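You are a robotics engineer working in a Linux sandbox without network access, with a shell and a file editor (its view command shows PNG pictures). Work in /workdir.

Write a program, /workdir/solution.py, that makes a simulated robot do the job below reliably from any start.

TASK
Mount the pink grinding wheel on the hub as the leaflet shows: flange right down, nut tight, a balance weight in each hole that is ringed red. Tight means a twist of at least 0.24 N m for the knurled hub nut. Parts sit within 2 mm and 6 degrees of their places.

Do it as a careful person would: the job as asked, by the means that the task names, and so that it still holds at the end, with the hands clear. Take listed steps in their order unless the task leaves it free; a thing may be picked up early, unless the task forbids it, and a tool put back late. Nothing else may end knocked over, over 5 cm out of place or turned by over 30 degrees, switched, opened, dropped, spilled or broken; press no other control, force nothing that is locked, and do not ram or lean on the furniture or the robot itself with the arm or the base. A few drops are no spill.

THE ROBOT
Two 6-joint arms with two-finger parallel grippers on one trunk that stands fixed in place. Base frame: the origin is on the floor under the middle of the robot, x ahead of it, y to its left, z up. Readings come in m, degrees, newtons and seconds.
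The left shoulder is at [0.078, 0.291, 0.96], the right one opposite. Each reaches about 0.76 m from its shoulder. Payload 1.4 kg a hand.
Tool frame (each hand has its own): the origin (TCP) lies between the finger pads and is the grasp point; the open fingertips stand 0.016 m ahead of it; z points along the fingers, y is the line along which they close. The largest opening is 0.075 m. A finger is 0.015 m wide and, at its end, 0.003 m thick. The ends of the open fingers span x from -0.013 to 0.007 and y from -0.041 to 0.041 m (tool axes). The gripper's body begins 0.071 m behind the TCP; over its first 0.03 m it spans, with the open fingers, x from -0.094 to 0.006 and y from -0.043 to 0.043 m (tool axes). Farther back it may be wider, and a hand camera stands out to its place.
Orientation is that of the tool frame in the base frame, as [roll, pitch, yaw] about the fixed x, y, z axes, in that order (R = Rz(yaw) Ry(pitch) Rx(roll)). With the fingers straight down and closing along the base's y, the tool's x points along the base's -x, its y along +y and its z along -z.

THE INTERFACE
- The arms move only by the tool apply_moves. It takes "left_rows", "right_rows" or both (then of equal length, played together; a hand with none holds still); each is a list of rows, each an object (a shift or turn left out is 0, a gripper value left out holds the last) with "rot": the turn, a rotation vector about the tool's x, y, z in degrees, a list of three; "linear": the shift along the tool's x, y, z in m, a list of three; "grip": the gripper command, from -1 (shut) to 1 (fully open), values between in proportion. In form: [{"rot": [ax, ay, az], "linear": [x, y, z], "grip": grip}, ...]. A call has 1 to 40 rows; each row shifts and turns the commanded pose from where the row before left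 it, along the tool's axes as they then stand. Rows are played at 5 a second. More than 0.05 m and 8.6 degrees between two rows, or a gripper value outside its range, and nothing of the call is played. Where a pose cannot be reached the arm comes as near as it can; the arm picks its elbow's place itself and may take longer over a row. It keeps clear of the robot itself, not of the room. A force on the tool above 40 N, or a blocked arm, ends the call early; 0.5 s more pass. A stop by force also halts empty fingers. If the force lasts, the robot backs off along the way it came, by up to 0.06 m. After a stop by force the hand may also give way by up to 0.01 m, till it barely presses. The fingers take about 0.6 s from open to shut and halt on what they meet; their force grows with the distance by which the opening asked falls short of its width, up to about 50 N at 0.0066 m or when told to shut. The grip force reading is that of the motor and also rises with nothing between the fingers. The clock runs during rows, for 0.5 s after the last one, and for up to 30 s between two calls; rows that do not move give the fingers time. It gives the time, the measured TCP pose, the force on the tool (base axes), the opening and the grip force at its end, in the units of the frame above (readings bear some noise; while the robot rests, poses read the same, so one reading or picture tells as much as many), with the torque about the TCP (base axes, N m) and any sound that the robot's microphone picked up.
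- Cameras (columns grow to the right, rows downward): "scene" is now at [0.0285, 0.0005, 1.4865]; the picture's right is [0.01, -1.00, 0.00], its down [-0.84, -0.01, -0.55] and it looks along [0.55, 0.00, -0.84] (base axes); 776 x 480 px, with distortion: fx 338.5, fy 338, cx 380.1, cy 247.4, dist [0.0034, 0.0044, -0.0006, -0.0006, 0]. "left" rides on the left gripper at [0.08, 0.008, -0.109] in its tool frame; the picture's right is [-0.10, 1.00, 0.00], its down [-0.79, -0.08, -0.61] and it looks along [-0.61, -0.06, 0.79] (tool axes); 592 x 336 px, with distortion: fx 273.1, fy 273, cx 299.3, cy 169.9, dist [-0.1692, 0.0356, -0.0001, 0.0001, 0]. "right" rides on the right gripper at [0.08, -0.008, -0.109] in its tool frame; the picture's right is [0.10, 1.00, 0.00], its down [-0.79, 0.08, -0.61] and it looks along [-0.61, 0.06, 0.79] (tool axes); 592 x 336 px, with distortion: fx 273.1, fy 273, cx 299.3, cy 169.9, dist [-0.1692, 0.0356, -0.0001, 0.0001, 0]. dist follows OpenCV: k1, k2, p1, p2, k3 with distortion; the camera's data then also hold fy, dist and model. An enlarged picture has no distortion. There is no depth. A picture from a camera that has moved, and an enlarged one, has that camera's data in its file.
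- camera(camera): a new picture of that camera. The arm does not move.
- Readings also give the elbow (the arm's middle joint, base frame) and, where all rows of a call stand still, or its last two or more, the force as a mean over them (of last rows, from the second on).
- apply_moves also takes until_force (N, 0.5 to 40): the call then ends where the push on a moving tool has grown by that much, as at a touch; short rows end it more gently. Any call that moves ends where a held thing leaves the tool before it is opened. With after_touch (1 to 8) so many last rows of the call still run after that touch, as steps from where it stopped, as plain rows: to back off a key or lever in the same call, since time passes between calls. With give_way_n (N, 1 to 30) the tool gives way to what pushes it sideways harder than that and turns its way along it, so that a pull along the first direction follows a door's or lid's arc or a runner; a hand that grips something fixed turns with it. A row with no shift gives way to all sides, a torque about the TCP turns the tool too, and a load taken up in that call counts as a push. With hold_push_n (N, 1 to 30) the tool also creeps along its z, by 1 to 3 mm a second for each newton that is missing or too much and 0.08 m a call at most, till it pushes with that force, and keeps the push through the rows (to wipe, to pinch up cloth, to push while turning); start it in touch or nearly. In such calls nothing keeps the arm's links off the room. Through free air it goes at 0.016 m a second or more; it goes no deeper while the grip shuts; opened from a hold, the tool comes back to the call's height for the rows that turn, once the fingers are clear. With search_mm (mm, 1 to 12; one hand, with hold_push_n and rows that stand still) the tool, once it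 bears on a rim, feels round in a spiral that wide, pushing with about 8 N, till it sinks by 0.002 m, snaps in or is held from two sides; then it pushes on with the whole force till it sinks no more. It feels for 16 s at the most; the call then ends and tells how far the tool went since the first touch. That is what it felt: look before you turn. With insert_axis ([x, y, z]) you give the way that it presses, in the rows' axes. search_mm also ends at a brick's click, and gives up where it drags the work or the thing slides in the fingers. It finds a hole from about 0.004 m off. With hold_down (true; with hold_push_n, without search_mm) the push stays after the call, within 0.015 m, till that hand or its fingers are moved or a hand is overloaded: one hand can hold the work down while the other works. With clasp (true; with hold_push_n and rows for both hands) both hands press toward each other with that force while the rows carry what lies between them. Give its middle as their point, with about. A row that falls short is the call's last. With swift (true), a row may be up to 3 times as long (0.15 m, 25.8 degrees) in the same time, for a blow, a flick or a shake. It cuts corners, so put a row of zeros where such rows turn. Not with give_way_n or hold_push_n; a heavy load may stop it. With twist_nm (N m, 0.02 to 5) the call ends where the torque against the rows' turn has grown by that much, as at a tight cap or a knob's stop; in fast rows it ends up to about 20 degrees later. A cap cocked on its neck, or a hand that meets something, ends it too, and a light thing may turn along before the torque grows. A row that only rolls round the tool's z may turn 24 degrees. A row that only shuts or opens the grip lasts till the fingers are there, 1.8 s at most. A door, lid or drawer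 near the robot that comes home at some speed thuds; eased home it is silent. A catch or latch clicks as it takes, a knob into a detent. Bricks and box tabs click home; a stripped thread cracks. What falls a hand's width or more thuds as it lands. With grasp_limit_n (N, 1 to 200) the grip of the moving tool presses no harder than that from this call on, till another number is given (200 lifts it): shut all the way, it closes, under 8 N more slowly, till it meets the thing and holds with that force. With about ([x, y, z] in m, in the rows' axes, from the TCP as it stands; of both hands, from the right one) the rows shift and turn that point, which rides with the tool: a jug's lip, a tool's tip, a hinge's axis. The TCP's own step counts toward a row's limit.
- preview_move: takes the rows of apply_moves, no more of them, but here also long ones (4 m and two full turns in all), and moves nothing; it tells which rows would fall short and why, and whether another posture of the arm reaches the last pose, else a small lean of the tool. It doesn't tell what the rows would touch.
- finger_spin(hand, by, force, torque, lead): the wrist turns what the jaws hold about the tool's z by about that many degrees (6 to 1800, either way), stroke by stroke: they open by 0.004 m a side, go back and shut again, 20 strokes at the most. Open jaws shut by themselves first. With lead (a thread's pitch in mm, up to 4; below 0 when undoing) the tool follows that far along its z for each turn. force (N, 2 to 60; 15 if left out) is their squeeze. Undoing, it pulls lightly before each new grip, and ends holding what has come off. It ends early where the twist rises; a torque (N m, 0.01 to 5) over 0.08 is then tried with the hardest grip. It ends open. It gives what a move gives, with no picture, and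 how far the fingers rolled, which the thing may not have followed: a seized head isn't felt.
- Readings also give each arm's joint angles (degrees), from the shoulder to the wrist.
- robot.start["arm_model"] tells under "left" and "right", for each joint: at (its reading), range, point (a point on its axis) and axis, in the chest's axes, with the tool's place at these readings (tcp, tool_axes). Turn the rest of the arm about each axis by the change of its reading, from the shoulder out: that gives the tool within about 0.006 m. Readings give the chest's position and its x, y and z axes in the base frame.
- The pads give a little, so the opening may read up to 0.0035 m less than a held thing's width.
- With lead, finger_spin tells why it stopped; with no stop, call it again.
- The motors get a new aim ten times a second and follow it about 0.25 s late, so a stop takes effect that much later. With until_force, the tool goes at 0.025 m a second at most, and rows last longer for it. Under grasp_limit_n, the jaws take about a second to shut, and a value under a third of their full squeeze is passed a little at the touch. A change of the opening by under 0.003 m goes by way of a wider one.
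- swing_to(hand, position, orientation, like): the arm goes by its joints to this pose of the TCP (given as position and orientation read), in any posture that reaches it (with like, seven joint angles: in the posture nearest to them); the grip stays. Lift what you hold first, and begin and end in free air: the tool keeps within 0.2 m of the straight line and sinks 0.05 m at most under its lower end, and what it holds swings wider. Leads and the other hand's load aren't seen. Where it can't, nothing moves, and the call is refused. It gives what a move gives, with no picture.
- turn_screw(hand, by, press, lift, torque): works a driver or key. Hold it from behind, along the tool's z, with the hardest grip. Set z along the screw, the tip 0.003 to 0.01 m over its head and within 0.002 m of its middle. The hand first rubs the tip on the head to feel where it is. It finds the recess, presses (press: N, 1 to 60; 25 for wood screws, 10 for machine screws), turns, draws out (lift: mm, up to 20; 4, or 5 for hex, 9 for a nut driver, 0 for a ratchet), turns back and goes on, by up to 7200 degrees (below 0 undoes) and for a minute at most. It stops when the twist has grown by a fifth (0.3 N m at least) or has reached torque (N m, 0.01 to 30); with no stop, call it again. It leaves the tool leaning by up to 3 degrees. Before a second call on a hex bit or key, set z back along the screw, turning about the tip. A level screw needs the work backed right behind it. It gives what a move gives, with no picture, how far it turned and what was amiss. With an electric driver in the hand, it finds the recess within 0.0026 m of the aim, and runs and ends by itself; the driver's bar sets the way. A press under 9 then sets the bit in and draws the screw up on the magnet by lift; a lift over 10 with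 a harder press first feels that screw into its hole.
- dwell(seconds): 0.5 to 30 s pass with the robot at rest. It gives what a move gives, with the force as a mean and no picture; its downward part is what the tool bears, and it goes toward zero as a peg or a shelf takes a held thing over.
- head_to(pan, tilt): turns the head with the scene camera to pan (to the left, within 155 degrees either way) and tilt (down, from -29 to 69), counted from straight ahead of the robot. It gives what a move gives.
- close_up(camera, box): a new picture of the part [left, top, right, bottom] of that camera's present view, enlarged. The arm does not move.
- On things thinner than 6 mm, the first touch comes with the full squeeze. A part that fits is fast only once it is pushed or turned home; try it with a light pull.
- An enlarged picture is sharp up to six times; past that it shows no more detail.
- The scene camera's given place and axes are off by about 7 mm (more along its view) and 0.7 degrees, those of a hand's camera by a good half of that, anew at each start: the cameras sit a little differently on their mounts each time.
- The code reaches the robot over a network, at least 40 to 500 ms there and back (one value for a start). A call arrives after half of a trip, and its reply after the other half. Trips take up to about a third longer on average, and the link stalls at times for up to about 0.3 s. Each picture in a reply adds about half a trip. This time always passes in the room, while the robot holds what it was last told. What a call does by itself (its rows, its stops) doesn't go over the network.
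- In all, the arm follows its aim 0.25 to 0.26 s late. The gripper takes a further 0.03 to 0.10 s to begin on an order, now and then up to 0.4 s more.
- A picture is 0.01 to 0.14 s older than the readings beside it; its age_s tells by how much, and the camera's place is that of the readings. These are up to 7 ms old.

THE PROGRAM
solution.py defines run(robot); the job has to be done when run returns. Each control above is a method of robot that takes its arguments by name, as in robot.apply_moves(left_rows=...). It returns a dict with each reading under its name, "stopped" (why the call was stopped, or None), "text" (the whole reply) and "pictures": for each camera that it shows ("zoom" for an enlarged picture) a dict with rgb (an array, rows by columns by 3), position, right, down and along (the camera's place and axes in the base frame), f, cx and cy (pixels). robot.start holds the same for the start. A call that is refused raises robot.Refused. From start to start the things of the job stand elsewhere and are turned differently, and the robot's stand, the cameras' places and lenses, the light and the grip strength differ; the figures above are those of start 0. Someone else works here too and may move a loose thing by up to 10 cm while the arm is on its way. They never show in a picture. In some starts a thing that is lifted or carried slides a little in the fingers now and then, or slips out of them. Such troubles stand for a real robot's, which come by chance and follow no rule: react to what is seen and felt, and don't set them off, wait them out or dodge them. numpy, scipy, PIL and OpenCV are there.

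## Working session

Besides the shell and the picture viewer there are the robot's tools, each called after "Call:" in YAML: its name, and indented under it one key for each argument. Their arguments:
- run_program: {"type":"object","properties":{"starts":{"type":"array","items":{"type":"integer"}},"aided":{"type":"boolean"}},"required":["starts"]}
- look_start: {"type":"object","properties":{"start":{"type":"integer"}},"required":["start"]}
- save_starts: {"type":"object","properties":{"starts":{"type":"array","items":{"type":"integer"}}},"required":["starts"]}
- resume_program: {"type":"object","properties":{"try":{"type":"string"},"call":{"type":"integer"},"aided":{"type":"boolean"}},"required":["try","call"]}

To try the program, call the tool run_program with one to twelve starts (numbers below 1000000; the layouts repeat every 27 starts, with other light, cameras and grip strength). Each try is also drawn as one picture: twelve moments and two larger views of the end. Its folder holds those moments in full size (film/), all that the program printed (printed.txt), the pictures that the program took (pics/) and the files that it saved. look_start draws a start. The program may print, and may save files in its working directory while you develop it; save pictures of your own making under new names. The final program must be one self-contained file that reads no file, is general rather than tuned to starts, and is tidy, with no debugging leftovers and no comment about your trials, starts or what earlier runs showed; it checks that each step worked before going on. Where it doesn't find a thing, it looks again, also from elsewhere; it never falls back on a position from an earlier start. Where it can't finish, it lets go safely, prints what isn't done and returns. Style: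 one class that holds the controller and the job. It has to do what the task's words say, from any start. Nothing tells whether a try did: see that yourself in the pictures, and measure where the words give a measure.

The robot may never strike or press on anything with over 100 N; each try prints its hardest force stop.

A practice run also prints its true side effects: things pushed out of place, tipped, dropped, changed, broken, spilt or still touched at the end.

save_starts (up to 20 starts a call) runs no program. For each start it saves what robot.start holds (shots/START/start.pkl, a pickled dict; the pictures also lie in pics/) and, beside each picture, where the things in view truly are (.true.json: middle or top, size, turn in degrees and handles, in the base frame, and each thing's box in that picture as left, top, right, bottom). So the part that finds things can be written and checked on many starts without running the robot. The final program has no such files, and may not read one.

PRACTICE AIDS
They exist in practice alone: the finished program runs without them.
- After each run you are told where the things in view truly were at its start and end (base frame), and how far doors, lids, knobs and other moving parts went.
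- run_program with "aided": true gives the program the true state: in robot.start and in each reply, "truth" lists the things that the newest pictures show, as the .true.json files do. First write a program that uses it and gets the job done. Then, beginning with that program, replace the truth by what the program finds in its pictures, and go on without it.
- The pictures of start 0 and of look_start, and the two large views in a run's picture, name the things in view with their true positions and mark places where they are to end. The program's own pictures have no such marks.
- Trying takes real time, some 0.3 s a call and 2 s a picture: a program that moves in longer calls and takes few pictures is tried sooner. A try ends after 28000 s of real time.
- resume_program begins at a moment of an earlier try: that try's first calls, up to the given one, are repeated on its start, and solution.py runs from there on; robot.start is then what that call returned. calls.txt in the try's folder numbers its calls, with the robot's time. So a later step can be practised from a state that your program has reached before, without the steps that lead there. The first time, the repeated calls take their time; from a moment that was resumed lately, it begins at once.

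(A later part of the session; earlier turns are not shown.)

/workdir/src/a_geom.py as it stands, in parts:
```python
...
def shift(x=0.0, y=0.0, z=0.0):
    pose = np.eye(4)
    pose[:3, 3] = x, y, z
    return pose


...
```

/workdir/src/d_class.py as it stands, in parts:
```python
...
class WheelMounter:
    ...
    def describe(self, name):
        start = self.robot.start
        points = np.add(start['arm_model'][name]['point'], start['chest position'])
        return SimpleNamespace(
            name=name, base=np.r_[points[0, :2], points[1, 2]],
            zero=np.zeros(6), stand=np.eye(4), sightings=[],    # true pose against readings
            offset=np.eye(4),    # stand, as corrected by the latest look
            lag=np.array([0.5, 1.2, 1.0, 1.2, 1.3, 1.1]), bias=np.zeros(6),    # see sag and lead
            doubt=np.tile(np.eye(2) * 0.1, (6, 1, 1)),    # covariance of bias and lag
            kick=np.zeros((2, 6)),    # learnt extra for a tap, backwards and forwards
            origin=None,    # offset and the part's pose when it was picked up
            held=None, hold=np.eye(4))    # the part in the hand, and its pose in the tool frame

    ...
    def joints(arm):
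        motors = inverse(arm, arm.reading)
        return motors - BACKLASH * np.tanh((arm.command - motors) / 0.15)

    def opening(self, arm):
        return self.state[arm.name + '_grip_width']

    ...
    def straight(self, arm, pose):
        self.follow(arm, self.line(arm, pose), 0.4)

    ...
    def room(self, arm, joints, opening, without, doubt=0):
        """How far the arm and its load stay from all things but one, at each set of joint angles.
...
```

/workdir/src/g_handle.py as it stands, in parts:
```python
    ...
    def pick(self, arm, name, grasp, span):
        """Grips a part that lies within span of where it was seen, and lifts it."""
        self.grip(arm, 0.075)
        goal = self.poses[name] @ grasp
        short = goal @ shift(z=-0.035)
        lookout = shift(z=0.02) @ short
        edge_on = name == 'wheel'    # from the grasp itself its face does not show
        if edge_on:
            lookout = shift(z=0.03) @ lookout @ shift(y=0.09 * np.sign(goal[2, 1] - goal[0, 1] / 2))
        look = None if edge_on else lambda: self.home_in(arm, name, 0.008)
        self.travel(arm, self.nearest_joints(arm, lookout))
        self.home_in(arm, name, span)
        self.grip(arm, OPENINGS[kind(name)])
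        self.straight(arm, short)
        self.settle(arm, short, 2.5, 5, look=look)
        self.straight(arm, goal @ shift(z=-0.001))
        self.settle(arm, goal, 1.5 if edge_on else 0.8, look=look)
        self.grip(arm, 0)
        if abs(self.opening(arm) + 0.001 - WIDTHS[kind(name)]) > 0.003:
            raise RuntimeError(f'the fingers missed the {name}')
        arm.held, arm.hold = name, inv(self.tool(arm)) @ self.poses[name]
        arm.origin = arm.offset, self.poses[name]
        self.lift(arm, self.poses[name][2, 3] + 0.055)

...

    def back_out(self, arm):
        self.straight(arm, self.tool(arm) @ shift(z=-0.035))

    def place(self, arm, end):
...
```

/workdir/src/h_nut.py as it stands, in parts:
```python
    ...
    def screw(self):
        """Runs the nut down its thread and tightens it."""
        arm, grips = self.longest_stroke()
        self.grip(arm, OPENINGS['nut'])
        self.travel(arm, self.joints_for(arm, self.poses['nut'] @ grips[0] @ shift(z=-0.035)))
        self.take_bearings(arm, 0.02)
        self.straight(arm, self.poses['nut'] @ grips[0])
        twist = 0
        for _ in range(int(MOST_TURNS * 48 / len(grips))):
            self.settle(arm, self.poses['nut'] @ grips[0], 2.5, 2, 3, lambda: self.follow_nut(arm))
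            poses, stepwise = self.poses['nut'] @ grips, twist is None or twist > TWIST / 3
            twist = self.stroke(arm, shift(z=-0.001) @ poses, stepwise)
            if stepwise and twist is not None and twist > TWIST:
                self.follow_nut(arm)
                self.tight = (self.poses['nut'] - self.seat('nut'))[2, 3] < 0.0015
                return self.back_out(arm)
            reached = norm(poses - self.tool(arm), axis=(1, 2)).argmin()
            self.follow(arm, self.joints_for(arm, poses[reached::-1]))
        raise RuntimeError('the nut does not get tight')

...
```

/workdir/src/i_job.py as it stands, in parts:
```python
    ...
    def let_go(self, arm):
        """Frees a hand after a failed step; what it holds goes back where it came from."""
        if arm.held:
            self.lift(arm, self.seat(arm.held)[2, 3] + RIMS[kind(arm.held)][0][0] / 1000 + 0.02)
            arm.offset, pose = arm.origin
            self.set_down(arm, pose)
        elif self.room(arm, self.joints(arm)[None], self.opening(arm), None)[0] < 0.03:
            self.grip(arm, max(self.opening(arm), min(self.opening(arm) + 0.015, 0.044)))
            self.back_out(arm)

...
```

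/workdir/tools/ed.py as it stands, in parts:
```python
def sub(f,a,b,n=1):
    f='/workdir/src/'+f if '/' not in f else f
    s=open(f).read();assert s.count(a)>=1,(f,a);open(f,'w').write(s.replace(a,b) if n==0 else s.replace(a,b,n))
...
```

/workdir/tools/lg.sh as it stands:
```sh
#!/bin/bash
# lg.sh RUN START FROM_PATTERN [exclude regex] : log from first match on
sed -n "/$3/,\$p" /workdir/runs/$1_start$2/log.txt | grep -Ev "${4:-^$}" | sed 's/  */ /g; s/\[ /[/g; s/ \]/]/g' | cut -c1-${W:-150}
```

Call:
run_program:
  starts: [18]

```text
start 18: the program ran to its end; ended at 140 s after 112 calls; force stops 0; side effects: none; picture: runs/034_start18/film.png
truly, at the start (base frame, m): pink grinding wheel middle [0.524, 0.221, 0.814], turned -59.0 degrees; wheel flange middle [0.61, -0.131, 0.751], turned -90.0 degrees; balance weight middle [0.421, -0.092, 0.751], turned -9.0 degrees; balance weight middle [0.398, -0.206, 0.751], turned -166.0 degrees; knurled hub nut middle [0.401, -0.013, 0.748], turned 166.0 degrees; wheel cradle middle [0.524, 0.221, 0.762], turned -59.0 degrees; small beech block middle [0.442, -0.16, 0.751], turned -90.0 degrees
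truly, at the end (base frame, m): pink grinding wheel middle [0.502, 0.05, 0.81], turned -60.0 degrees; wheel flange middle [0.61, -0.131, 0.751], turned -90.0 degrees; balance weight middle [0.421, -0.092, 0.751], turned -9.0 degrees; balance weight middle [0.398, -0.206, 0.751], turned -166.0 degrees; knurled hub nut middle [0.401, -0.013, 0.748], turned 166.0 degrees; small beech block middle [0.442, -0.16, 0.751], turned -90.0 degrees; wheel cradle middle [0.524, 0.221, 0.762], turned -59.0 degrees; leaflet middle [0.807, 0.085, 0.873], turned -78.0 degrees
While mounting the wheel: the left arm was out of reach.
While mounting the wheel: the left arm was out of reach.
While mounting the wheel: the left arm was out of reach.
While mounting the wheel: the left arm was out of reach.
While mounting the wheel: the left arm was out of reach.
While mounting the wheel: the left arm was out of reach.
While mounting the wheel: the left arm was out of reach.
While mounting the wheel: the left arm was out of reach.
Not mounted: wheel, flange, nut, first weight, second weight
```

```bash
cd /workdir; W=230 tools/lg.sh 034 18 SURVEY | head -150
```

```text
[0 t0.0] SURVEY []
[1 t4.2] follow l 1 [50. -6. 86. 80. -0. -0.] err [-0.28 -0.57 0.84 -0.37 -0.14 -0.3] bias [0.1 0.2 -0.3 0.1 0. 0.1] lag [0.6 0.9 0.6 1. 1.3 1.3]
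[2 t7.2] follow r 1 [-50. -5. 85. 80. -0. -0.] err [0.1 -0.06 0.06 0.2 -0.08 -0.19] bias [-0. 0. -0. -0.1 0. 0.1] lag [0.6 1.2 1. 1.3 1.3 1.2]
[6 t8.4] fit hub q 0.20 d [-2.1 20.6 -52. -0. 1.1 5.7] at [552.2 270.4 698.] tilt 1.1
[7 t8.4] fit hub q 0.80 d [16.9 3.6 -8.9 0.7 0.2 0.3] at [496.4 60.8 741.1] tilt 0.7
[8 t8.4] fit wheel q 0.22 d [-17.3 -5.3 -21.3 -0.4 -0.6 -0.] at [479.3 54.6 817.5] tilt 0.5
[8 t8.4] INSPECT wheel q 0.16 aside -2.9 height -23.4 tilt 4.8 yaw -0.0
[9 t8.4] fit wheel q 0.85 d [-8. 15. 1.2 0.1 -0.3 31.2] at [517.9 231.9 816.3] tilt 89.7
[9 t8.4] fit wheel q 0.25 d [-1.2 18.7 32.3 -1.4 0.6 -1.5] at [524.7 235.5 781.5] tilt 1.6
[10 t8.4] fit flange q 0.85 d [2.2 -31.6 -2.3 0.6 0.4 0.3] at [605.2 -119.5 738.8] tilt 0.7
[11 t8.4] fit nut q 0.69 d [-1.2 0.4 2.4 0.6 0.3 -0.2] at [394.4 -3. 743.6] tilt 0.7
[12 t8.4] fit weight q 0.78 d [1.3 0. -1. 0.7 0.3 -0.1] at [416.2 -82.1 740.1] tilt 0.7
[12 t8.4] fit weight q 0.42 d [3.8 2.8 0.2 0. 0.2 -13.7] at [404.7 -79.3 747.3] tilt 90.2
[13 t8.4] fit weight q 0.70 d [1.8 0. -1.3 0.4 -0.1 0.] at [393.5 -196.4 739.9] tilt 0.4
[13 t8.4] fit weight q 0.35 d [4.7 4.1 -0.1 0. 0.1 -21.4] at [382.4 -192.3 747.] tilt 90.1
[13 t8.4] CALIBRATE ['left']
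[14 t12.7] grip (0.075,) 0.075 0.1
[15 t17.4] follow l 1 [-39. 13. 101. 40. -16. -30.] err [-0.32 0.01 -0.8 0.66 0.01 -0.26] bias [0.3 0.2 -0.1 -0. -0. 0.2] lag [0.5 0.9 1. 1.4 1.3 1.1]
[16 t17.4] fit x q 0.73 d [4.9 -2.3 1.7 -0.1 -0. 0.] at [390.3 65.3 938.6] tilt 149.9
[17 t17.4] fit hub q 0.81 d [-61.7 -100.4 -43.7 -14.6 11.4 -3.7] at [508.8 35.8 745.6] tilt 4.0
[18 t17.4] fit hub q 0.82 d [-0.2 0.6 0.8 0.3 -0.2 0.6] at [508.6 36.4 746.5] tilt 3.8
[18 t17.4] reconcile [-0.69 0.51 0.91 1.49 -1.53 2.48] [1.51 6.53 8.26] res [array([0. , 0.1, 0.1, 0.2, 0. , -0.2])]
[19 t21.4] follow l 1 [-18. 14. 101. 36. 18. 30.] err [0.65 -0.13 0.21 -0.21 -0.18 0.5] bias [0. 0.3 -0.1 0. 0.1 0.] lag [0.2 1. 1. 1.2 1.4 0.9]
[20 t21.4] fit hub q 0.80 d [-3.8 -3. -3.7 -0.6 1. 0.3] at [492.6 57.8 737.5] tilt 1.1
[21 t21.4] fit hub q 0.79 d [0. 0.2 0.3 0. 0. -0.1] at [492.6 58. 737.8] tilt 1.1
[21 t21.4] reconcile [0.26 0.96 0.31 1.19 -1.26 3.66] [-4.64 4.15 8.72] res [array([-0.8, -0.5, -1.1, 0.1, 0.2, 0.]), array([0.8, 0.6, 1.3, 0.6, -0.1, -0.])]
[22 t26.5] follow l 2 [50. -4. 85. 80. 0. 0.] err [0.3 0.9 -0.45 0.34 0.16 0.41] bias [-0.1 -0.1 0. -0.1 0. -0.1] lag [0.2 1.4 0.8 1.1 1.5 1.1]
[22 t26.5] CALIBRATE ['right']
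[23 t27.5] grip (0.075,) 0.075 0.0
[24 t32.7] follow r 1 [31. 29. 80. 46. -16. -31.] err [0.18 0.31 -0.47 0.5 0.07 -0.18] bias [-0.1 -0.1 0.1 -0.2 0. 0.2] lag [0.5 1. 0.8 1.6 1.3 1.1]
[25 t32.7] fit x q 0.71 d [-1.1 2. -5.5 -0.1 0. -0.] at [447.8 -36.8 927.5] tilt 150.4
[26 t32.7] fit hub q 0.77 d [48.6 -110.1 -59.4 -18.4 -4.9 -1.6] at [499.7 45.4 728.8] tilt 2.5
[27 t32.7] fit hub q 0.67 d [-0.5 0.4 0.8 0.6 0. 0.5] at [499.2 45.7 729.6] tilt 1.9
[27 t32.7] reconcile [-0.8 -0.97 -0.54 -0.93 -0.55 3.08] [-15.2 9.46 -4.49] res [array([-0.3, 0.2, -0.1, 0.1, -0.2, -0.3])]
[28 t36.7] follow r 1 [48. 32. 77. 49. 18. 30.] err [0.14 -0.65 1.01 -0.3 -0.12 -0.1] bias [-0.2 0.1 -0.2 -0.1 0.1 0.2] lag [0.4 1.4 1.3 1.7 1.4 1.2]
[29 t36.7] fit hub q 0.79 d [2.5 -4.6 -2. -0.7 0.8 -0.] at [498.9 56.2 739.1] tilt 1.0
[30 t36.7] fit hub q 0.76 d [-0.3 -0. 0.5 0. -0.3 0.1] at [498.6 56.2 739.6] tilt 0.8
[30 t36.7] reconcile [-0.11 -0.31 -1.21 -1.46 -0.18 3.8] [-18.27 3.7 -3.87] res [array([0.5, -1.2, -0.4, -0. , 0.1, -0.2]), array([-0.8, 1.2, 0.4, 0.2, -0. , 0.])]
[31 t42.5] follow r 1 [-50. -6. 86. 80. 0. 0.] err [-0.2 -0.87 0.82 0.14 0.44 0.08] bias [-0.1 0.4 -0.5 -0.1 -0.1 0.2] lag [0.3 0.9 0.9 1.6 1.6 1.2]
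[31 t42.5] PLAN wheel 3.5 left lean 90 [-9. 42. 69. 56. 13. 46.] [-56. 65. 105. -74. -70. 78.] [496.5 59.93 817.04]
[31 t42.5] PICK ['left', 'wheel', 0.02]
[32 t43.6] grip (0.075,) 0.075 0.1
[33 t48.1] follow l 1 [-16. 23. 82. 62. 12. 38.] err [-0.06 0.24 -0. -0.14 0.41 -0.15] bias [-0.1 -0.2 0. -0.1 -0.1 -0.1] lag [0.2 1.3 0.8 1. 1.3 1.2]
[34 t48.1] fit wheel q 0.94 d [-2.3 -2. -2.6 -0.4 0.6 -0.3] at [515.6 230. 813.7] tilt 90.5
[35 t49.6] grip (0.044,) 0.0437 0.0
[36 t52.8] follow l 3 [-8. 39. 68. 61. 12. 47.] err [-0.32 -0.58 0.61 0.13 -0.26 0.23] bias [0.1 -0. -0.1 -0.1 -0.1 -0.1] lag [0.4 1.6 1.1 0.9 1.4 1.]
[37 t54.2] tap [0.22 0.24 0. -0.64 0. 0.] got [0.39 -0.05 0.2 -0.49 0.06 0.02]
[37 t54.2] settle 1 calls, left [1.2 -1.4 -1.1 -0.2 0.2 0.1]
[38 t56.4] follow l 1 [-8. 42. 71. 55. 12. 45.] err [0.61 -0.26 0.34 -0.06 -0.1 -0.1] bias [-0.1 0. -0.3 -0.1 -0.1 -0.1] lag [0.5 1.7 0.9 0.9 1.4 1.]
[39 t57.8] tap [-0.63 0.19 0. -0.36 0.09 0.] got [-0.65 -0.12 0.2 -0.57 -0.01 -0.]
[40 t59.2] tap [0. 0.2 0. 0. 0.06 0.] got [0.06 0.38 -0.13 0.03 0.34 -0.]
[40 t59.2] settle 2 calls, left [-0.2 0.4 0.8 0.3 0.1 -0.1]
[41 t60.5] grip (0,) 0.0161 52.8
[42 t63.3] follow l 2 [-9. 41. 62. 65. 13. 45.] err [-0.07 0.05 1.01 -0.99 -0.12 0.] bias [-0.1 0. -0.8 0.4 -0.1 -0.1] lag [0.5 1.7 1.3 1.2 1.4 1.]
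[42 t63.3] PLACE ['left']
[43 t70.8] follow l 3 [-56. 45. 112. -61. -70. 78.] err [-0.02 -0.29 -0.57 0.04 -0.52 -0.02] bias [-0. 0.2 -0.5 0.3 0.2 -0.1] lag [0.5 1.9 1.1 1.3 1.2 1.]
[44 t73.0] follow l 1 [-56. 51. 111. -64. -70. 78.] err [-0.1 0.06 -0.57 1.29 0.04 -0.1] bias [-0. 0.1 -0.2 -0.3 0.2 -0.1] lag [0.5 1.8 0.9 1.6 1.2 1.]
[45 t73.0] fit hub q 0.82 d [-6.2 -1.8 0.7 -0.8 0.5 0.5] at [490.2 59. 741.8] tilt 0.6
[46 t73.0] fit wheel q 0.76 d [0.4 1.4 -2.3 -0.5 0.8 0.1] at [502.6 58.5 888.] tilt 3.9
[46 t73.0] SIGHT from seat [6. -1.4 76.9] axis [3.8 -0.8] yaw -150.5
[47 t73.0] fit hub q 0.82 d [-0.1 0.1 0.1 0. -0. 0.1] at [496.2 60.9 741.2] tilt 0.8
[48 t73.0] fit wheel q 0.78 d [0.1 0. -0.3 0. -0.1 -0.] at [502.9 58.6 887.7] tilt 3.8
[48 t73.0] SIGHT from seat [6.3 -1.3 76.5] axis [3.7 -0.8] yaw -150.6
[49 t76.0] follow l 1 [-57. 54. 111. -68. -70. 78.] err [0.15 0.26 0.08 -0.8 0.15 -0.15] bias [-0.1 0. -0.2 0.1 0.1 -0.1] lag [0.5 1.8 0.9 1.4 1.3 1.]
[50 t76.0] fit hub q 0.79 d [-0.4 -0.4 0.1 0. -0.1 -0.1] at [496. 60.4 741.2] tilt 0.8
[51 t76.0] fit wheel q 0.76 d [0.1 -0.1 -0.3 0. -0.2 0.] at [498.3 61.4 868.8] tilt 2.9
[51 t76.0] SIGHT from seat [1.8 1.5 57.7] axis [2.9 0.1] yaw -150.3
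[51 t76.0] settle 5 calls, left [-1.3 -2.2 1.1 0. 0.1 0.3]
[52 t79.0] dip 0.012 got [0.02 1.69 -0.04 0.14 0.07 -0.09] lead [-0.09 1.7 -0.06 0.28 0. 0.24]
[53 t79.0] fit hub q 0.77 d [0. 0.7 -1. 0.2 0.1 0.1] at [496.4 61.5 740.2] tilt 0.9
[54 t79.0] fit wheel q 0.75 d [-0.3 -0.1 0.4 0. 0.2 -0.] at [496.4 63.5 857.5] tilt 4.1
[54 t79.0] SIGHT from seat [-0.2 3.6 46.4] axis [3.9 -1.2] yaw -150.4
[55 t79.0] fit hub q 0.77 d [0. 0. 0. 0. -0. 0.1] at [496.4 60.8 741.2] tilt 0.8
[56 t79.0] fit wheel q 0.76 d [-0.1 -0. 0.2 -0. 0. 0.] at [496.3 63.5 857.6] tilt 4.1
[56 t79.0] SIGHT from seat [-0.2 3.5 46.5] axis [4. -1.2] yaw -150.5
[57 t81.9] follow l 1 [-57. 61. 108. -71. -70. 78.] err [-0.17 -0.45 0.3 0.96 -0.04 -0.12] bias [-0.1 0.2 -0.3 -0.4 0.1 -0.1] lag [0.5 1.9 1. 1.7 1.3 1.]
[58 t81.9] fit hub q 0.74 d [-0.8 -0.9 0.9 -0.1 -0. -0.3] at [495.6 59.9 742.1] tilt 0.6
[59 t81.9] fit wheel q 0.69 d [0.2 -0.2 -0.1 0.1 -0. -0.] at [497.6 62. 830.] tilt 4.1
[59 t81.9] SIGHT from seat [1. 2.1 18.8] axis [3.9 -1.2] yaw -150.3
[60 t83.8] tap [-0.24 0. 0. -0.73 0.27 -0.79] got [-0.14 -0.05 -0.09 -0.57 0.2 -1.52]
[61 t83.8] fit hub q 0.71 d [0.7 1.1 0.2 -0.2 0.2 0.1] at [497.1 61.9 741.3] tilt 0.6
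[62 t83.8] fit wheel q 0.69 d [0.4 0.4 -0.4 -0.1 0. 0.] at [497.2 58.5 829.3] tilt 3.2
[62 t83.8] SIGHT from seat [0.6 -1.4 18.2] axis [3.1 0.8] yaw -150.8
[62 t83.8] settle 8 calls, left [0.1 0.4 0.8 0.8 -0. 0.8]
[63 t86.9] dip 0.012 got [-0.23 1.15 -0.02 -0.49 -0.06 1.19] lead [0.37 2.35 0.1 1.07 -0.15 0.33]
[64 t86.9] fit hub q 0.69 d [-1.9 -0.7 -1.3 0.2 0.1 -0.3] at [494.5 60.1 739.8] tilt 0.9
[65 t86.9] fit wheel q 0.69 d [-0.2 -0.1 -0. 0.1 0. -0.] at [496.4 60.1 824.2] tilt 3.7
[65 t86.9] SIGHT from seat [-0.2 0.2 13.1] axis [3.6 -0.8] yaw -150.7
[66 t94.0] work_in got [0.27 2.35 -1.55 -1.74 0.08 -0.31] lead [-0.31 -0.48 -0.07 0.96 -0.84 -0.13]
[67 t94.0] fit hub q 0.70 d [1.6 0.2 1.1 0.1 -0.1 0.5] at [498. 61. 742.3] tilt 0.8
[68 t94.0] fit wheel q 0.72 d [0.4 -0.4 -0.3 0.2 -0. -0.] at [497.7 60. 812.9] tilt 3.1
[68 t94.0] SIGHT from seat [1.1 0.1 1.8] axis [3.1 0.1] yaw -151.0
[68 t94.0] RELEASE ['left']
[71 t97.8] grip (0.044,) 0.044 0.1
[72 t100.1] follow l 1 [-62. 63. 110. -72. -75. 73.] err [0.1 0.34 0.54 0.08 -0.1 -0.02] bias [-0. -0.1 -0.2 -0. 0. 0.] lag [0.6 2. 0.8 1.6 1.3 1.]
[73 t101.1] grip (0.044,) 0.044 0.1
[74 t101.1] TEXT apply_moves ["left hand out of reach, approached as far as the arm can: row 3 (row 3: the arm would meet the robot's body; short by 0.006 m and 0.0 degrees)"]
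[76 t103.1] TEXT apply_moves ["left hand out of reach, approached as far as the arm can: row 3 (row 3: the arm would meet the robot's body; short by 0.004 m and 0.0 degrees)"]
[77 t105.2] PROBLEM the left arm was out of reach
[78 t106.2] grip (0.044,) 0.044 0.1
[79 t106.2] TEXT apply_moves ["left hand out of reach, approached as far as the arm can: row 2 (row 2: the arm would meet the robot's body; short by 0.007 m and 0.0 degrees)"]
[81 t108.0] TEXT apply_moves ["left hand out of reach, approached as far as the arm can: row 3 (row 3: the arm would meet the robot's body; short by 0.003 m and 0.0 degrees)"]
[82 t110.1] PROBLEM the left arm was out of reach
[83 t111.1] grip (0.044,) 0.044 0.1
[84 t111.1] TEXT apply_moves ["left hand out of reach, approached as far as the arm can: row 2 (row 2: the arm would meet the robot's body; short by 0.007 m and 0.0 degrees)"]
[86 t112.9] TEXT apply_moves ["left hand out of reach, approached as far as the arm can: row 3 (row 3: the arm would meet the robot's body; short by 0.003 m and 0.0 degrees)"]
[87 t115.0] PROBLEM the left arm was out of reach
[88 t116.0] grip (0.044,) 0.044 0.2
[89 t116.0] TEXT apply_moves ["left hand out of reach, approached as far as the arm can: row 2 (row 2: the arm would meet the robot's body; short by 0.007 m and 0.0 degrees)"]
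[91 t117.8] TEXT apply_moves ["left hand out of reach, approached as far as the arm can: row 3 (row 3: the arm would meet the robot's body; short by 0.003 m and 0.0 degrees)"]
[92 t119.9] PROBLEM the left arm was out of reach
[93 t120.9] grip (0.044,) 0.044 0.1
[94 t120.9] TEXT apply_moves ["left hand out of reach, approached as far as the arm can: row 2 (row 2: the arm would meet the robot's body; short by 0.007 m and 0.0 degrees)"]
[96 t122.7] TEXT apply_moves ["left hand out of reach, approached as far as the arm can: row 3 (row 3: the arm would meet the robot's body; short by 0.003 m and 0.0 degrees)"]
[97 t124.8] PROBLEM the left arm was out of reach
[98 t125.8] grip (0.044,) 0.044 0.1
[99 t125.8] TEXT apply_moves ["left hand out of reach, approached as far as the arm can: row 2 (row 2: the arm would meet the robot's body; short by 0.008 m and 0.0 degrees)"]
[101 t127.6] TEXT apply_moves ["left hand out of reach, approached as far as the arm can: row 3 (row 3: the arm would meet the robot's body; short by 0.003 m and 0.0 degrees)"]
[102 t129.7] PROBLEM the left arm was out of reach
[103 t130.7] grip (0.044,) 0.044 0.1
[104 t130.7] TEXT apply_moves ["left hand out of reach, approached as far as the arm can: row 2 (row 2: the arm would meet the robot's body; short by 0.006 m and 0.0 degrees)"]
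[106 t132.5] TEXT apply_moves ["left hand out of reach, approached as far as the arm can: row 3 (row 3: the arm would meet the robot's body; short by 0.004 m and 0.0 degrees)"]
[107 t134.6] PROBLEM the left arm was out of reach
[108 t135.6] grip (0.044,) 0.044 0.0
[109 t135.6] TEXT apply_moves ["left hand out of reach, approached as far as the arm can: row 2 (row 2: the arm would meet the robot's body; short by 0.006 m and 0.0 degrees)"]
[111 t137.4] TEXT apply_moves ["left hand out of reach, approached as far as the arm can: row 4 (row 4: the arm would meet the robot's body; short by 0.003 m and 0.0 degrees)"]
[112 t139.7] PROBLEM the left arm was out of reach
```

View /workdir/runs/034_start18/film.png

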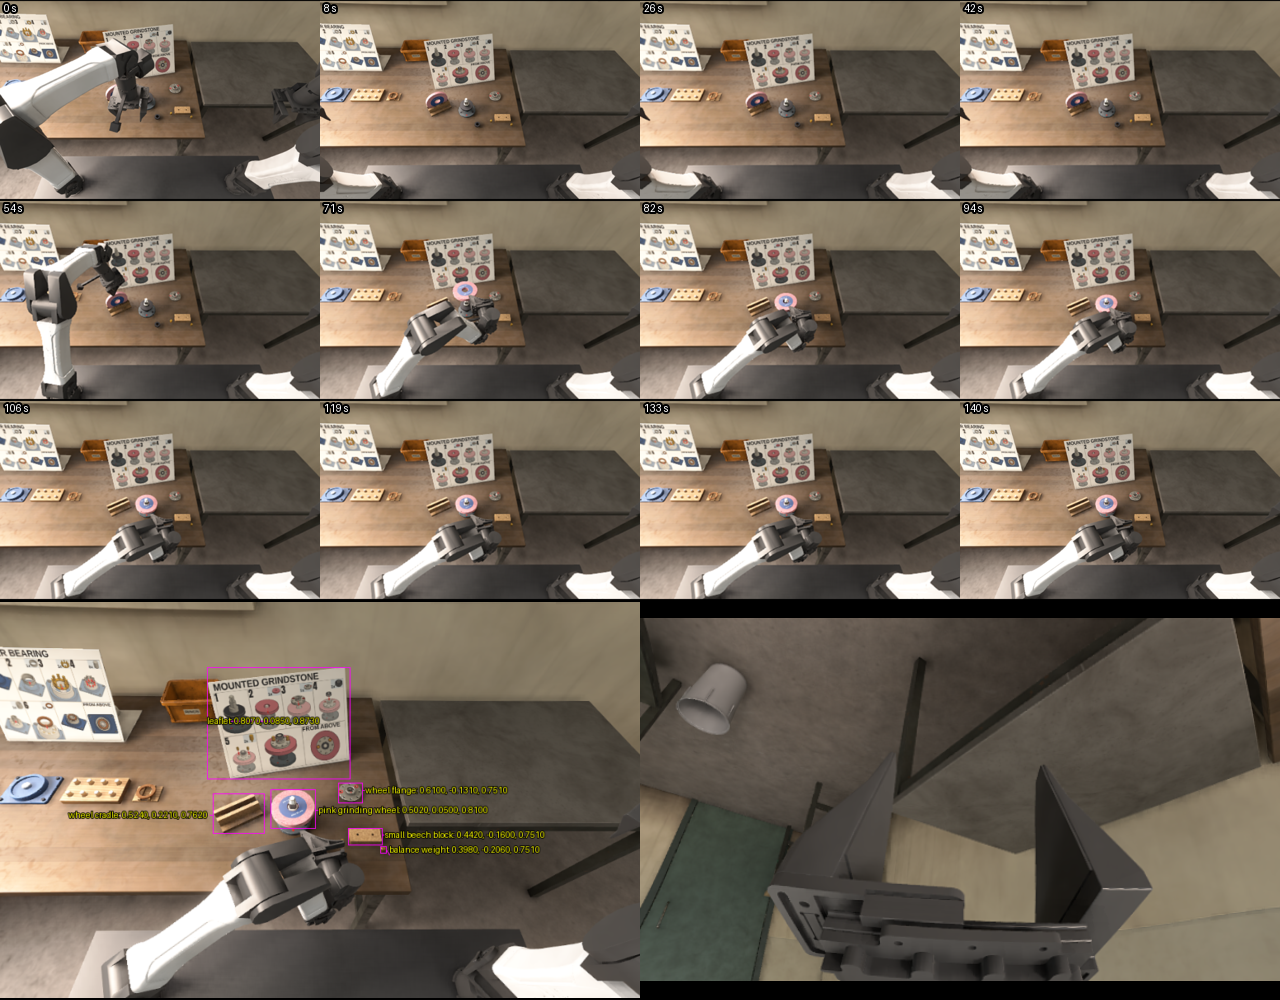

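```bash
cd /workdir; python3 - <<'E'
exec(open('tools/ed.py').read())
sub('d_class.py',"            origin=None,","            engaged=False,    # whether the fingers have gone round a part and not yet backed out\n            origin=None,")
sub('g_handle.py',"        self.straight(arm, goal @ shift(z=-0.001))","        arm.engaged = True\n        self.straight(arm, goal @ shift(z=-0.001))")
sub('g_handle.py',"    def back_out(self, arm):\n","    def back_out(self, arm):\n        arm.engaged = False\n")
sub('h_nut.py',"        self.straight(arm, self.poses['nut'] @ grips[0])","        arm.engaged = True\n        self.straight(arm, self.poses['nut'] @ grips[0])")
sub('i_job.py',"elif self.room(arm, self.joints(arm)[None], self.opening(arm), None)[0] < 0.03:","elif arm.engaged:")
E
tools/build.sh dev
```

```text
(no output)
```

Call:
run_program:
  starts: [18,16]

```text
start 18: the program ran to its end; ended at 745 s after 515 calls; force stops 0; side effects: none; picture: runs/035_start18/film.png
truly, at the start (base frame, m): pink grinding wheel middle [0.524, 0.221, 0.814], turned -59.0 degrees; wheel flange middle [0.61, -0.131, 0.751], turned -90.0 degrees; balance weight middle [0.421, -0.092, 0.751], turned -9.0 degrees; balance weight middle [0.398, -0.206, 0.751], turned -166.0 degrees; knurled hub nut middle [0.401, -0.013, 0.748], turned 166.0 degrees; wheel cradle middle [0.524, 0.221, 0.762], turned -59.0 degrees; small beech block middle [0.442, -0.16, 0.751], turned -90.0 degrees
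truly, at the end (base frame, m): pink grinding wheel middle [0.502, 0.05, 0.81], turned -61.0 degrees; wheel flange middle [0.502, 0.05, 0.829], turned -90.0 degrees; balance weight middle [0.502, 0.08, 0.832], turned -23.0 degrees; balance weight middle [0.524, 0.029, 0.832], turned -134.0 degrees; knurled hub nut middle [0.502, 0.05, 0.848], turned -127.0 degrees
Done: wheel, flange, nut and both weights are mounted.

start 16: the program ran to its end; ended at 1004 s after 700 calls; force stops 0; side effects: none; picture: runs/035_start16/film.png
truly, at the start (base frame, m): pink grinding wheel middle [0.409, 0.233, 0.814], turned -56.0 degrees; wheel flange middle [0.56, -0.164, 0.751], turned -30.0 degrees; balance weight middle [0.386, -0.127, 0.751], turned -74.0 degrees; balance weight middle [0.417, -0.224, 0.751], turned 64.0 degrees; knurled hub nut middle [0.39, -0.004, 0.748], turned 168.0 degrees; small beech block middle [0.442, -0.16, 0.751], turned -90.0 degrees; wheel cradle middle [0.409, 0.233, 0.762], turned -56.0 degrees
truly, at the end (base frame, m): pink grinding wheel middle [0.502, 0.05, 0.81], turned -68.0 degrees; wheel flange middle [0.502, 0.05, 0.829], turned -91.0 degrees; balance weight middle [0.503, 0.081, 0.832], turned -104.0 degrees; balance weight middle [0.523, 0.028, 0.832], turned 111.0 degrees; knurled hub nut middle [0.502, 0.05, 0.848], turned 140.0 degrees
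Done: wheel, flange, nut and both weights are mounted.
```

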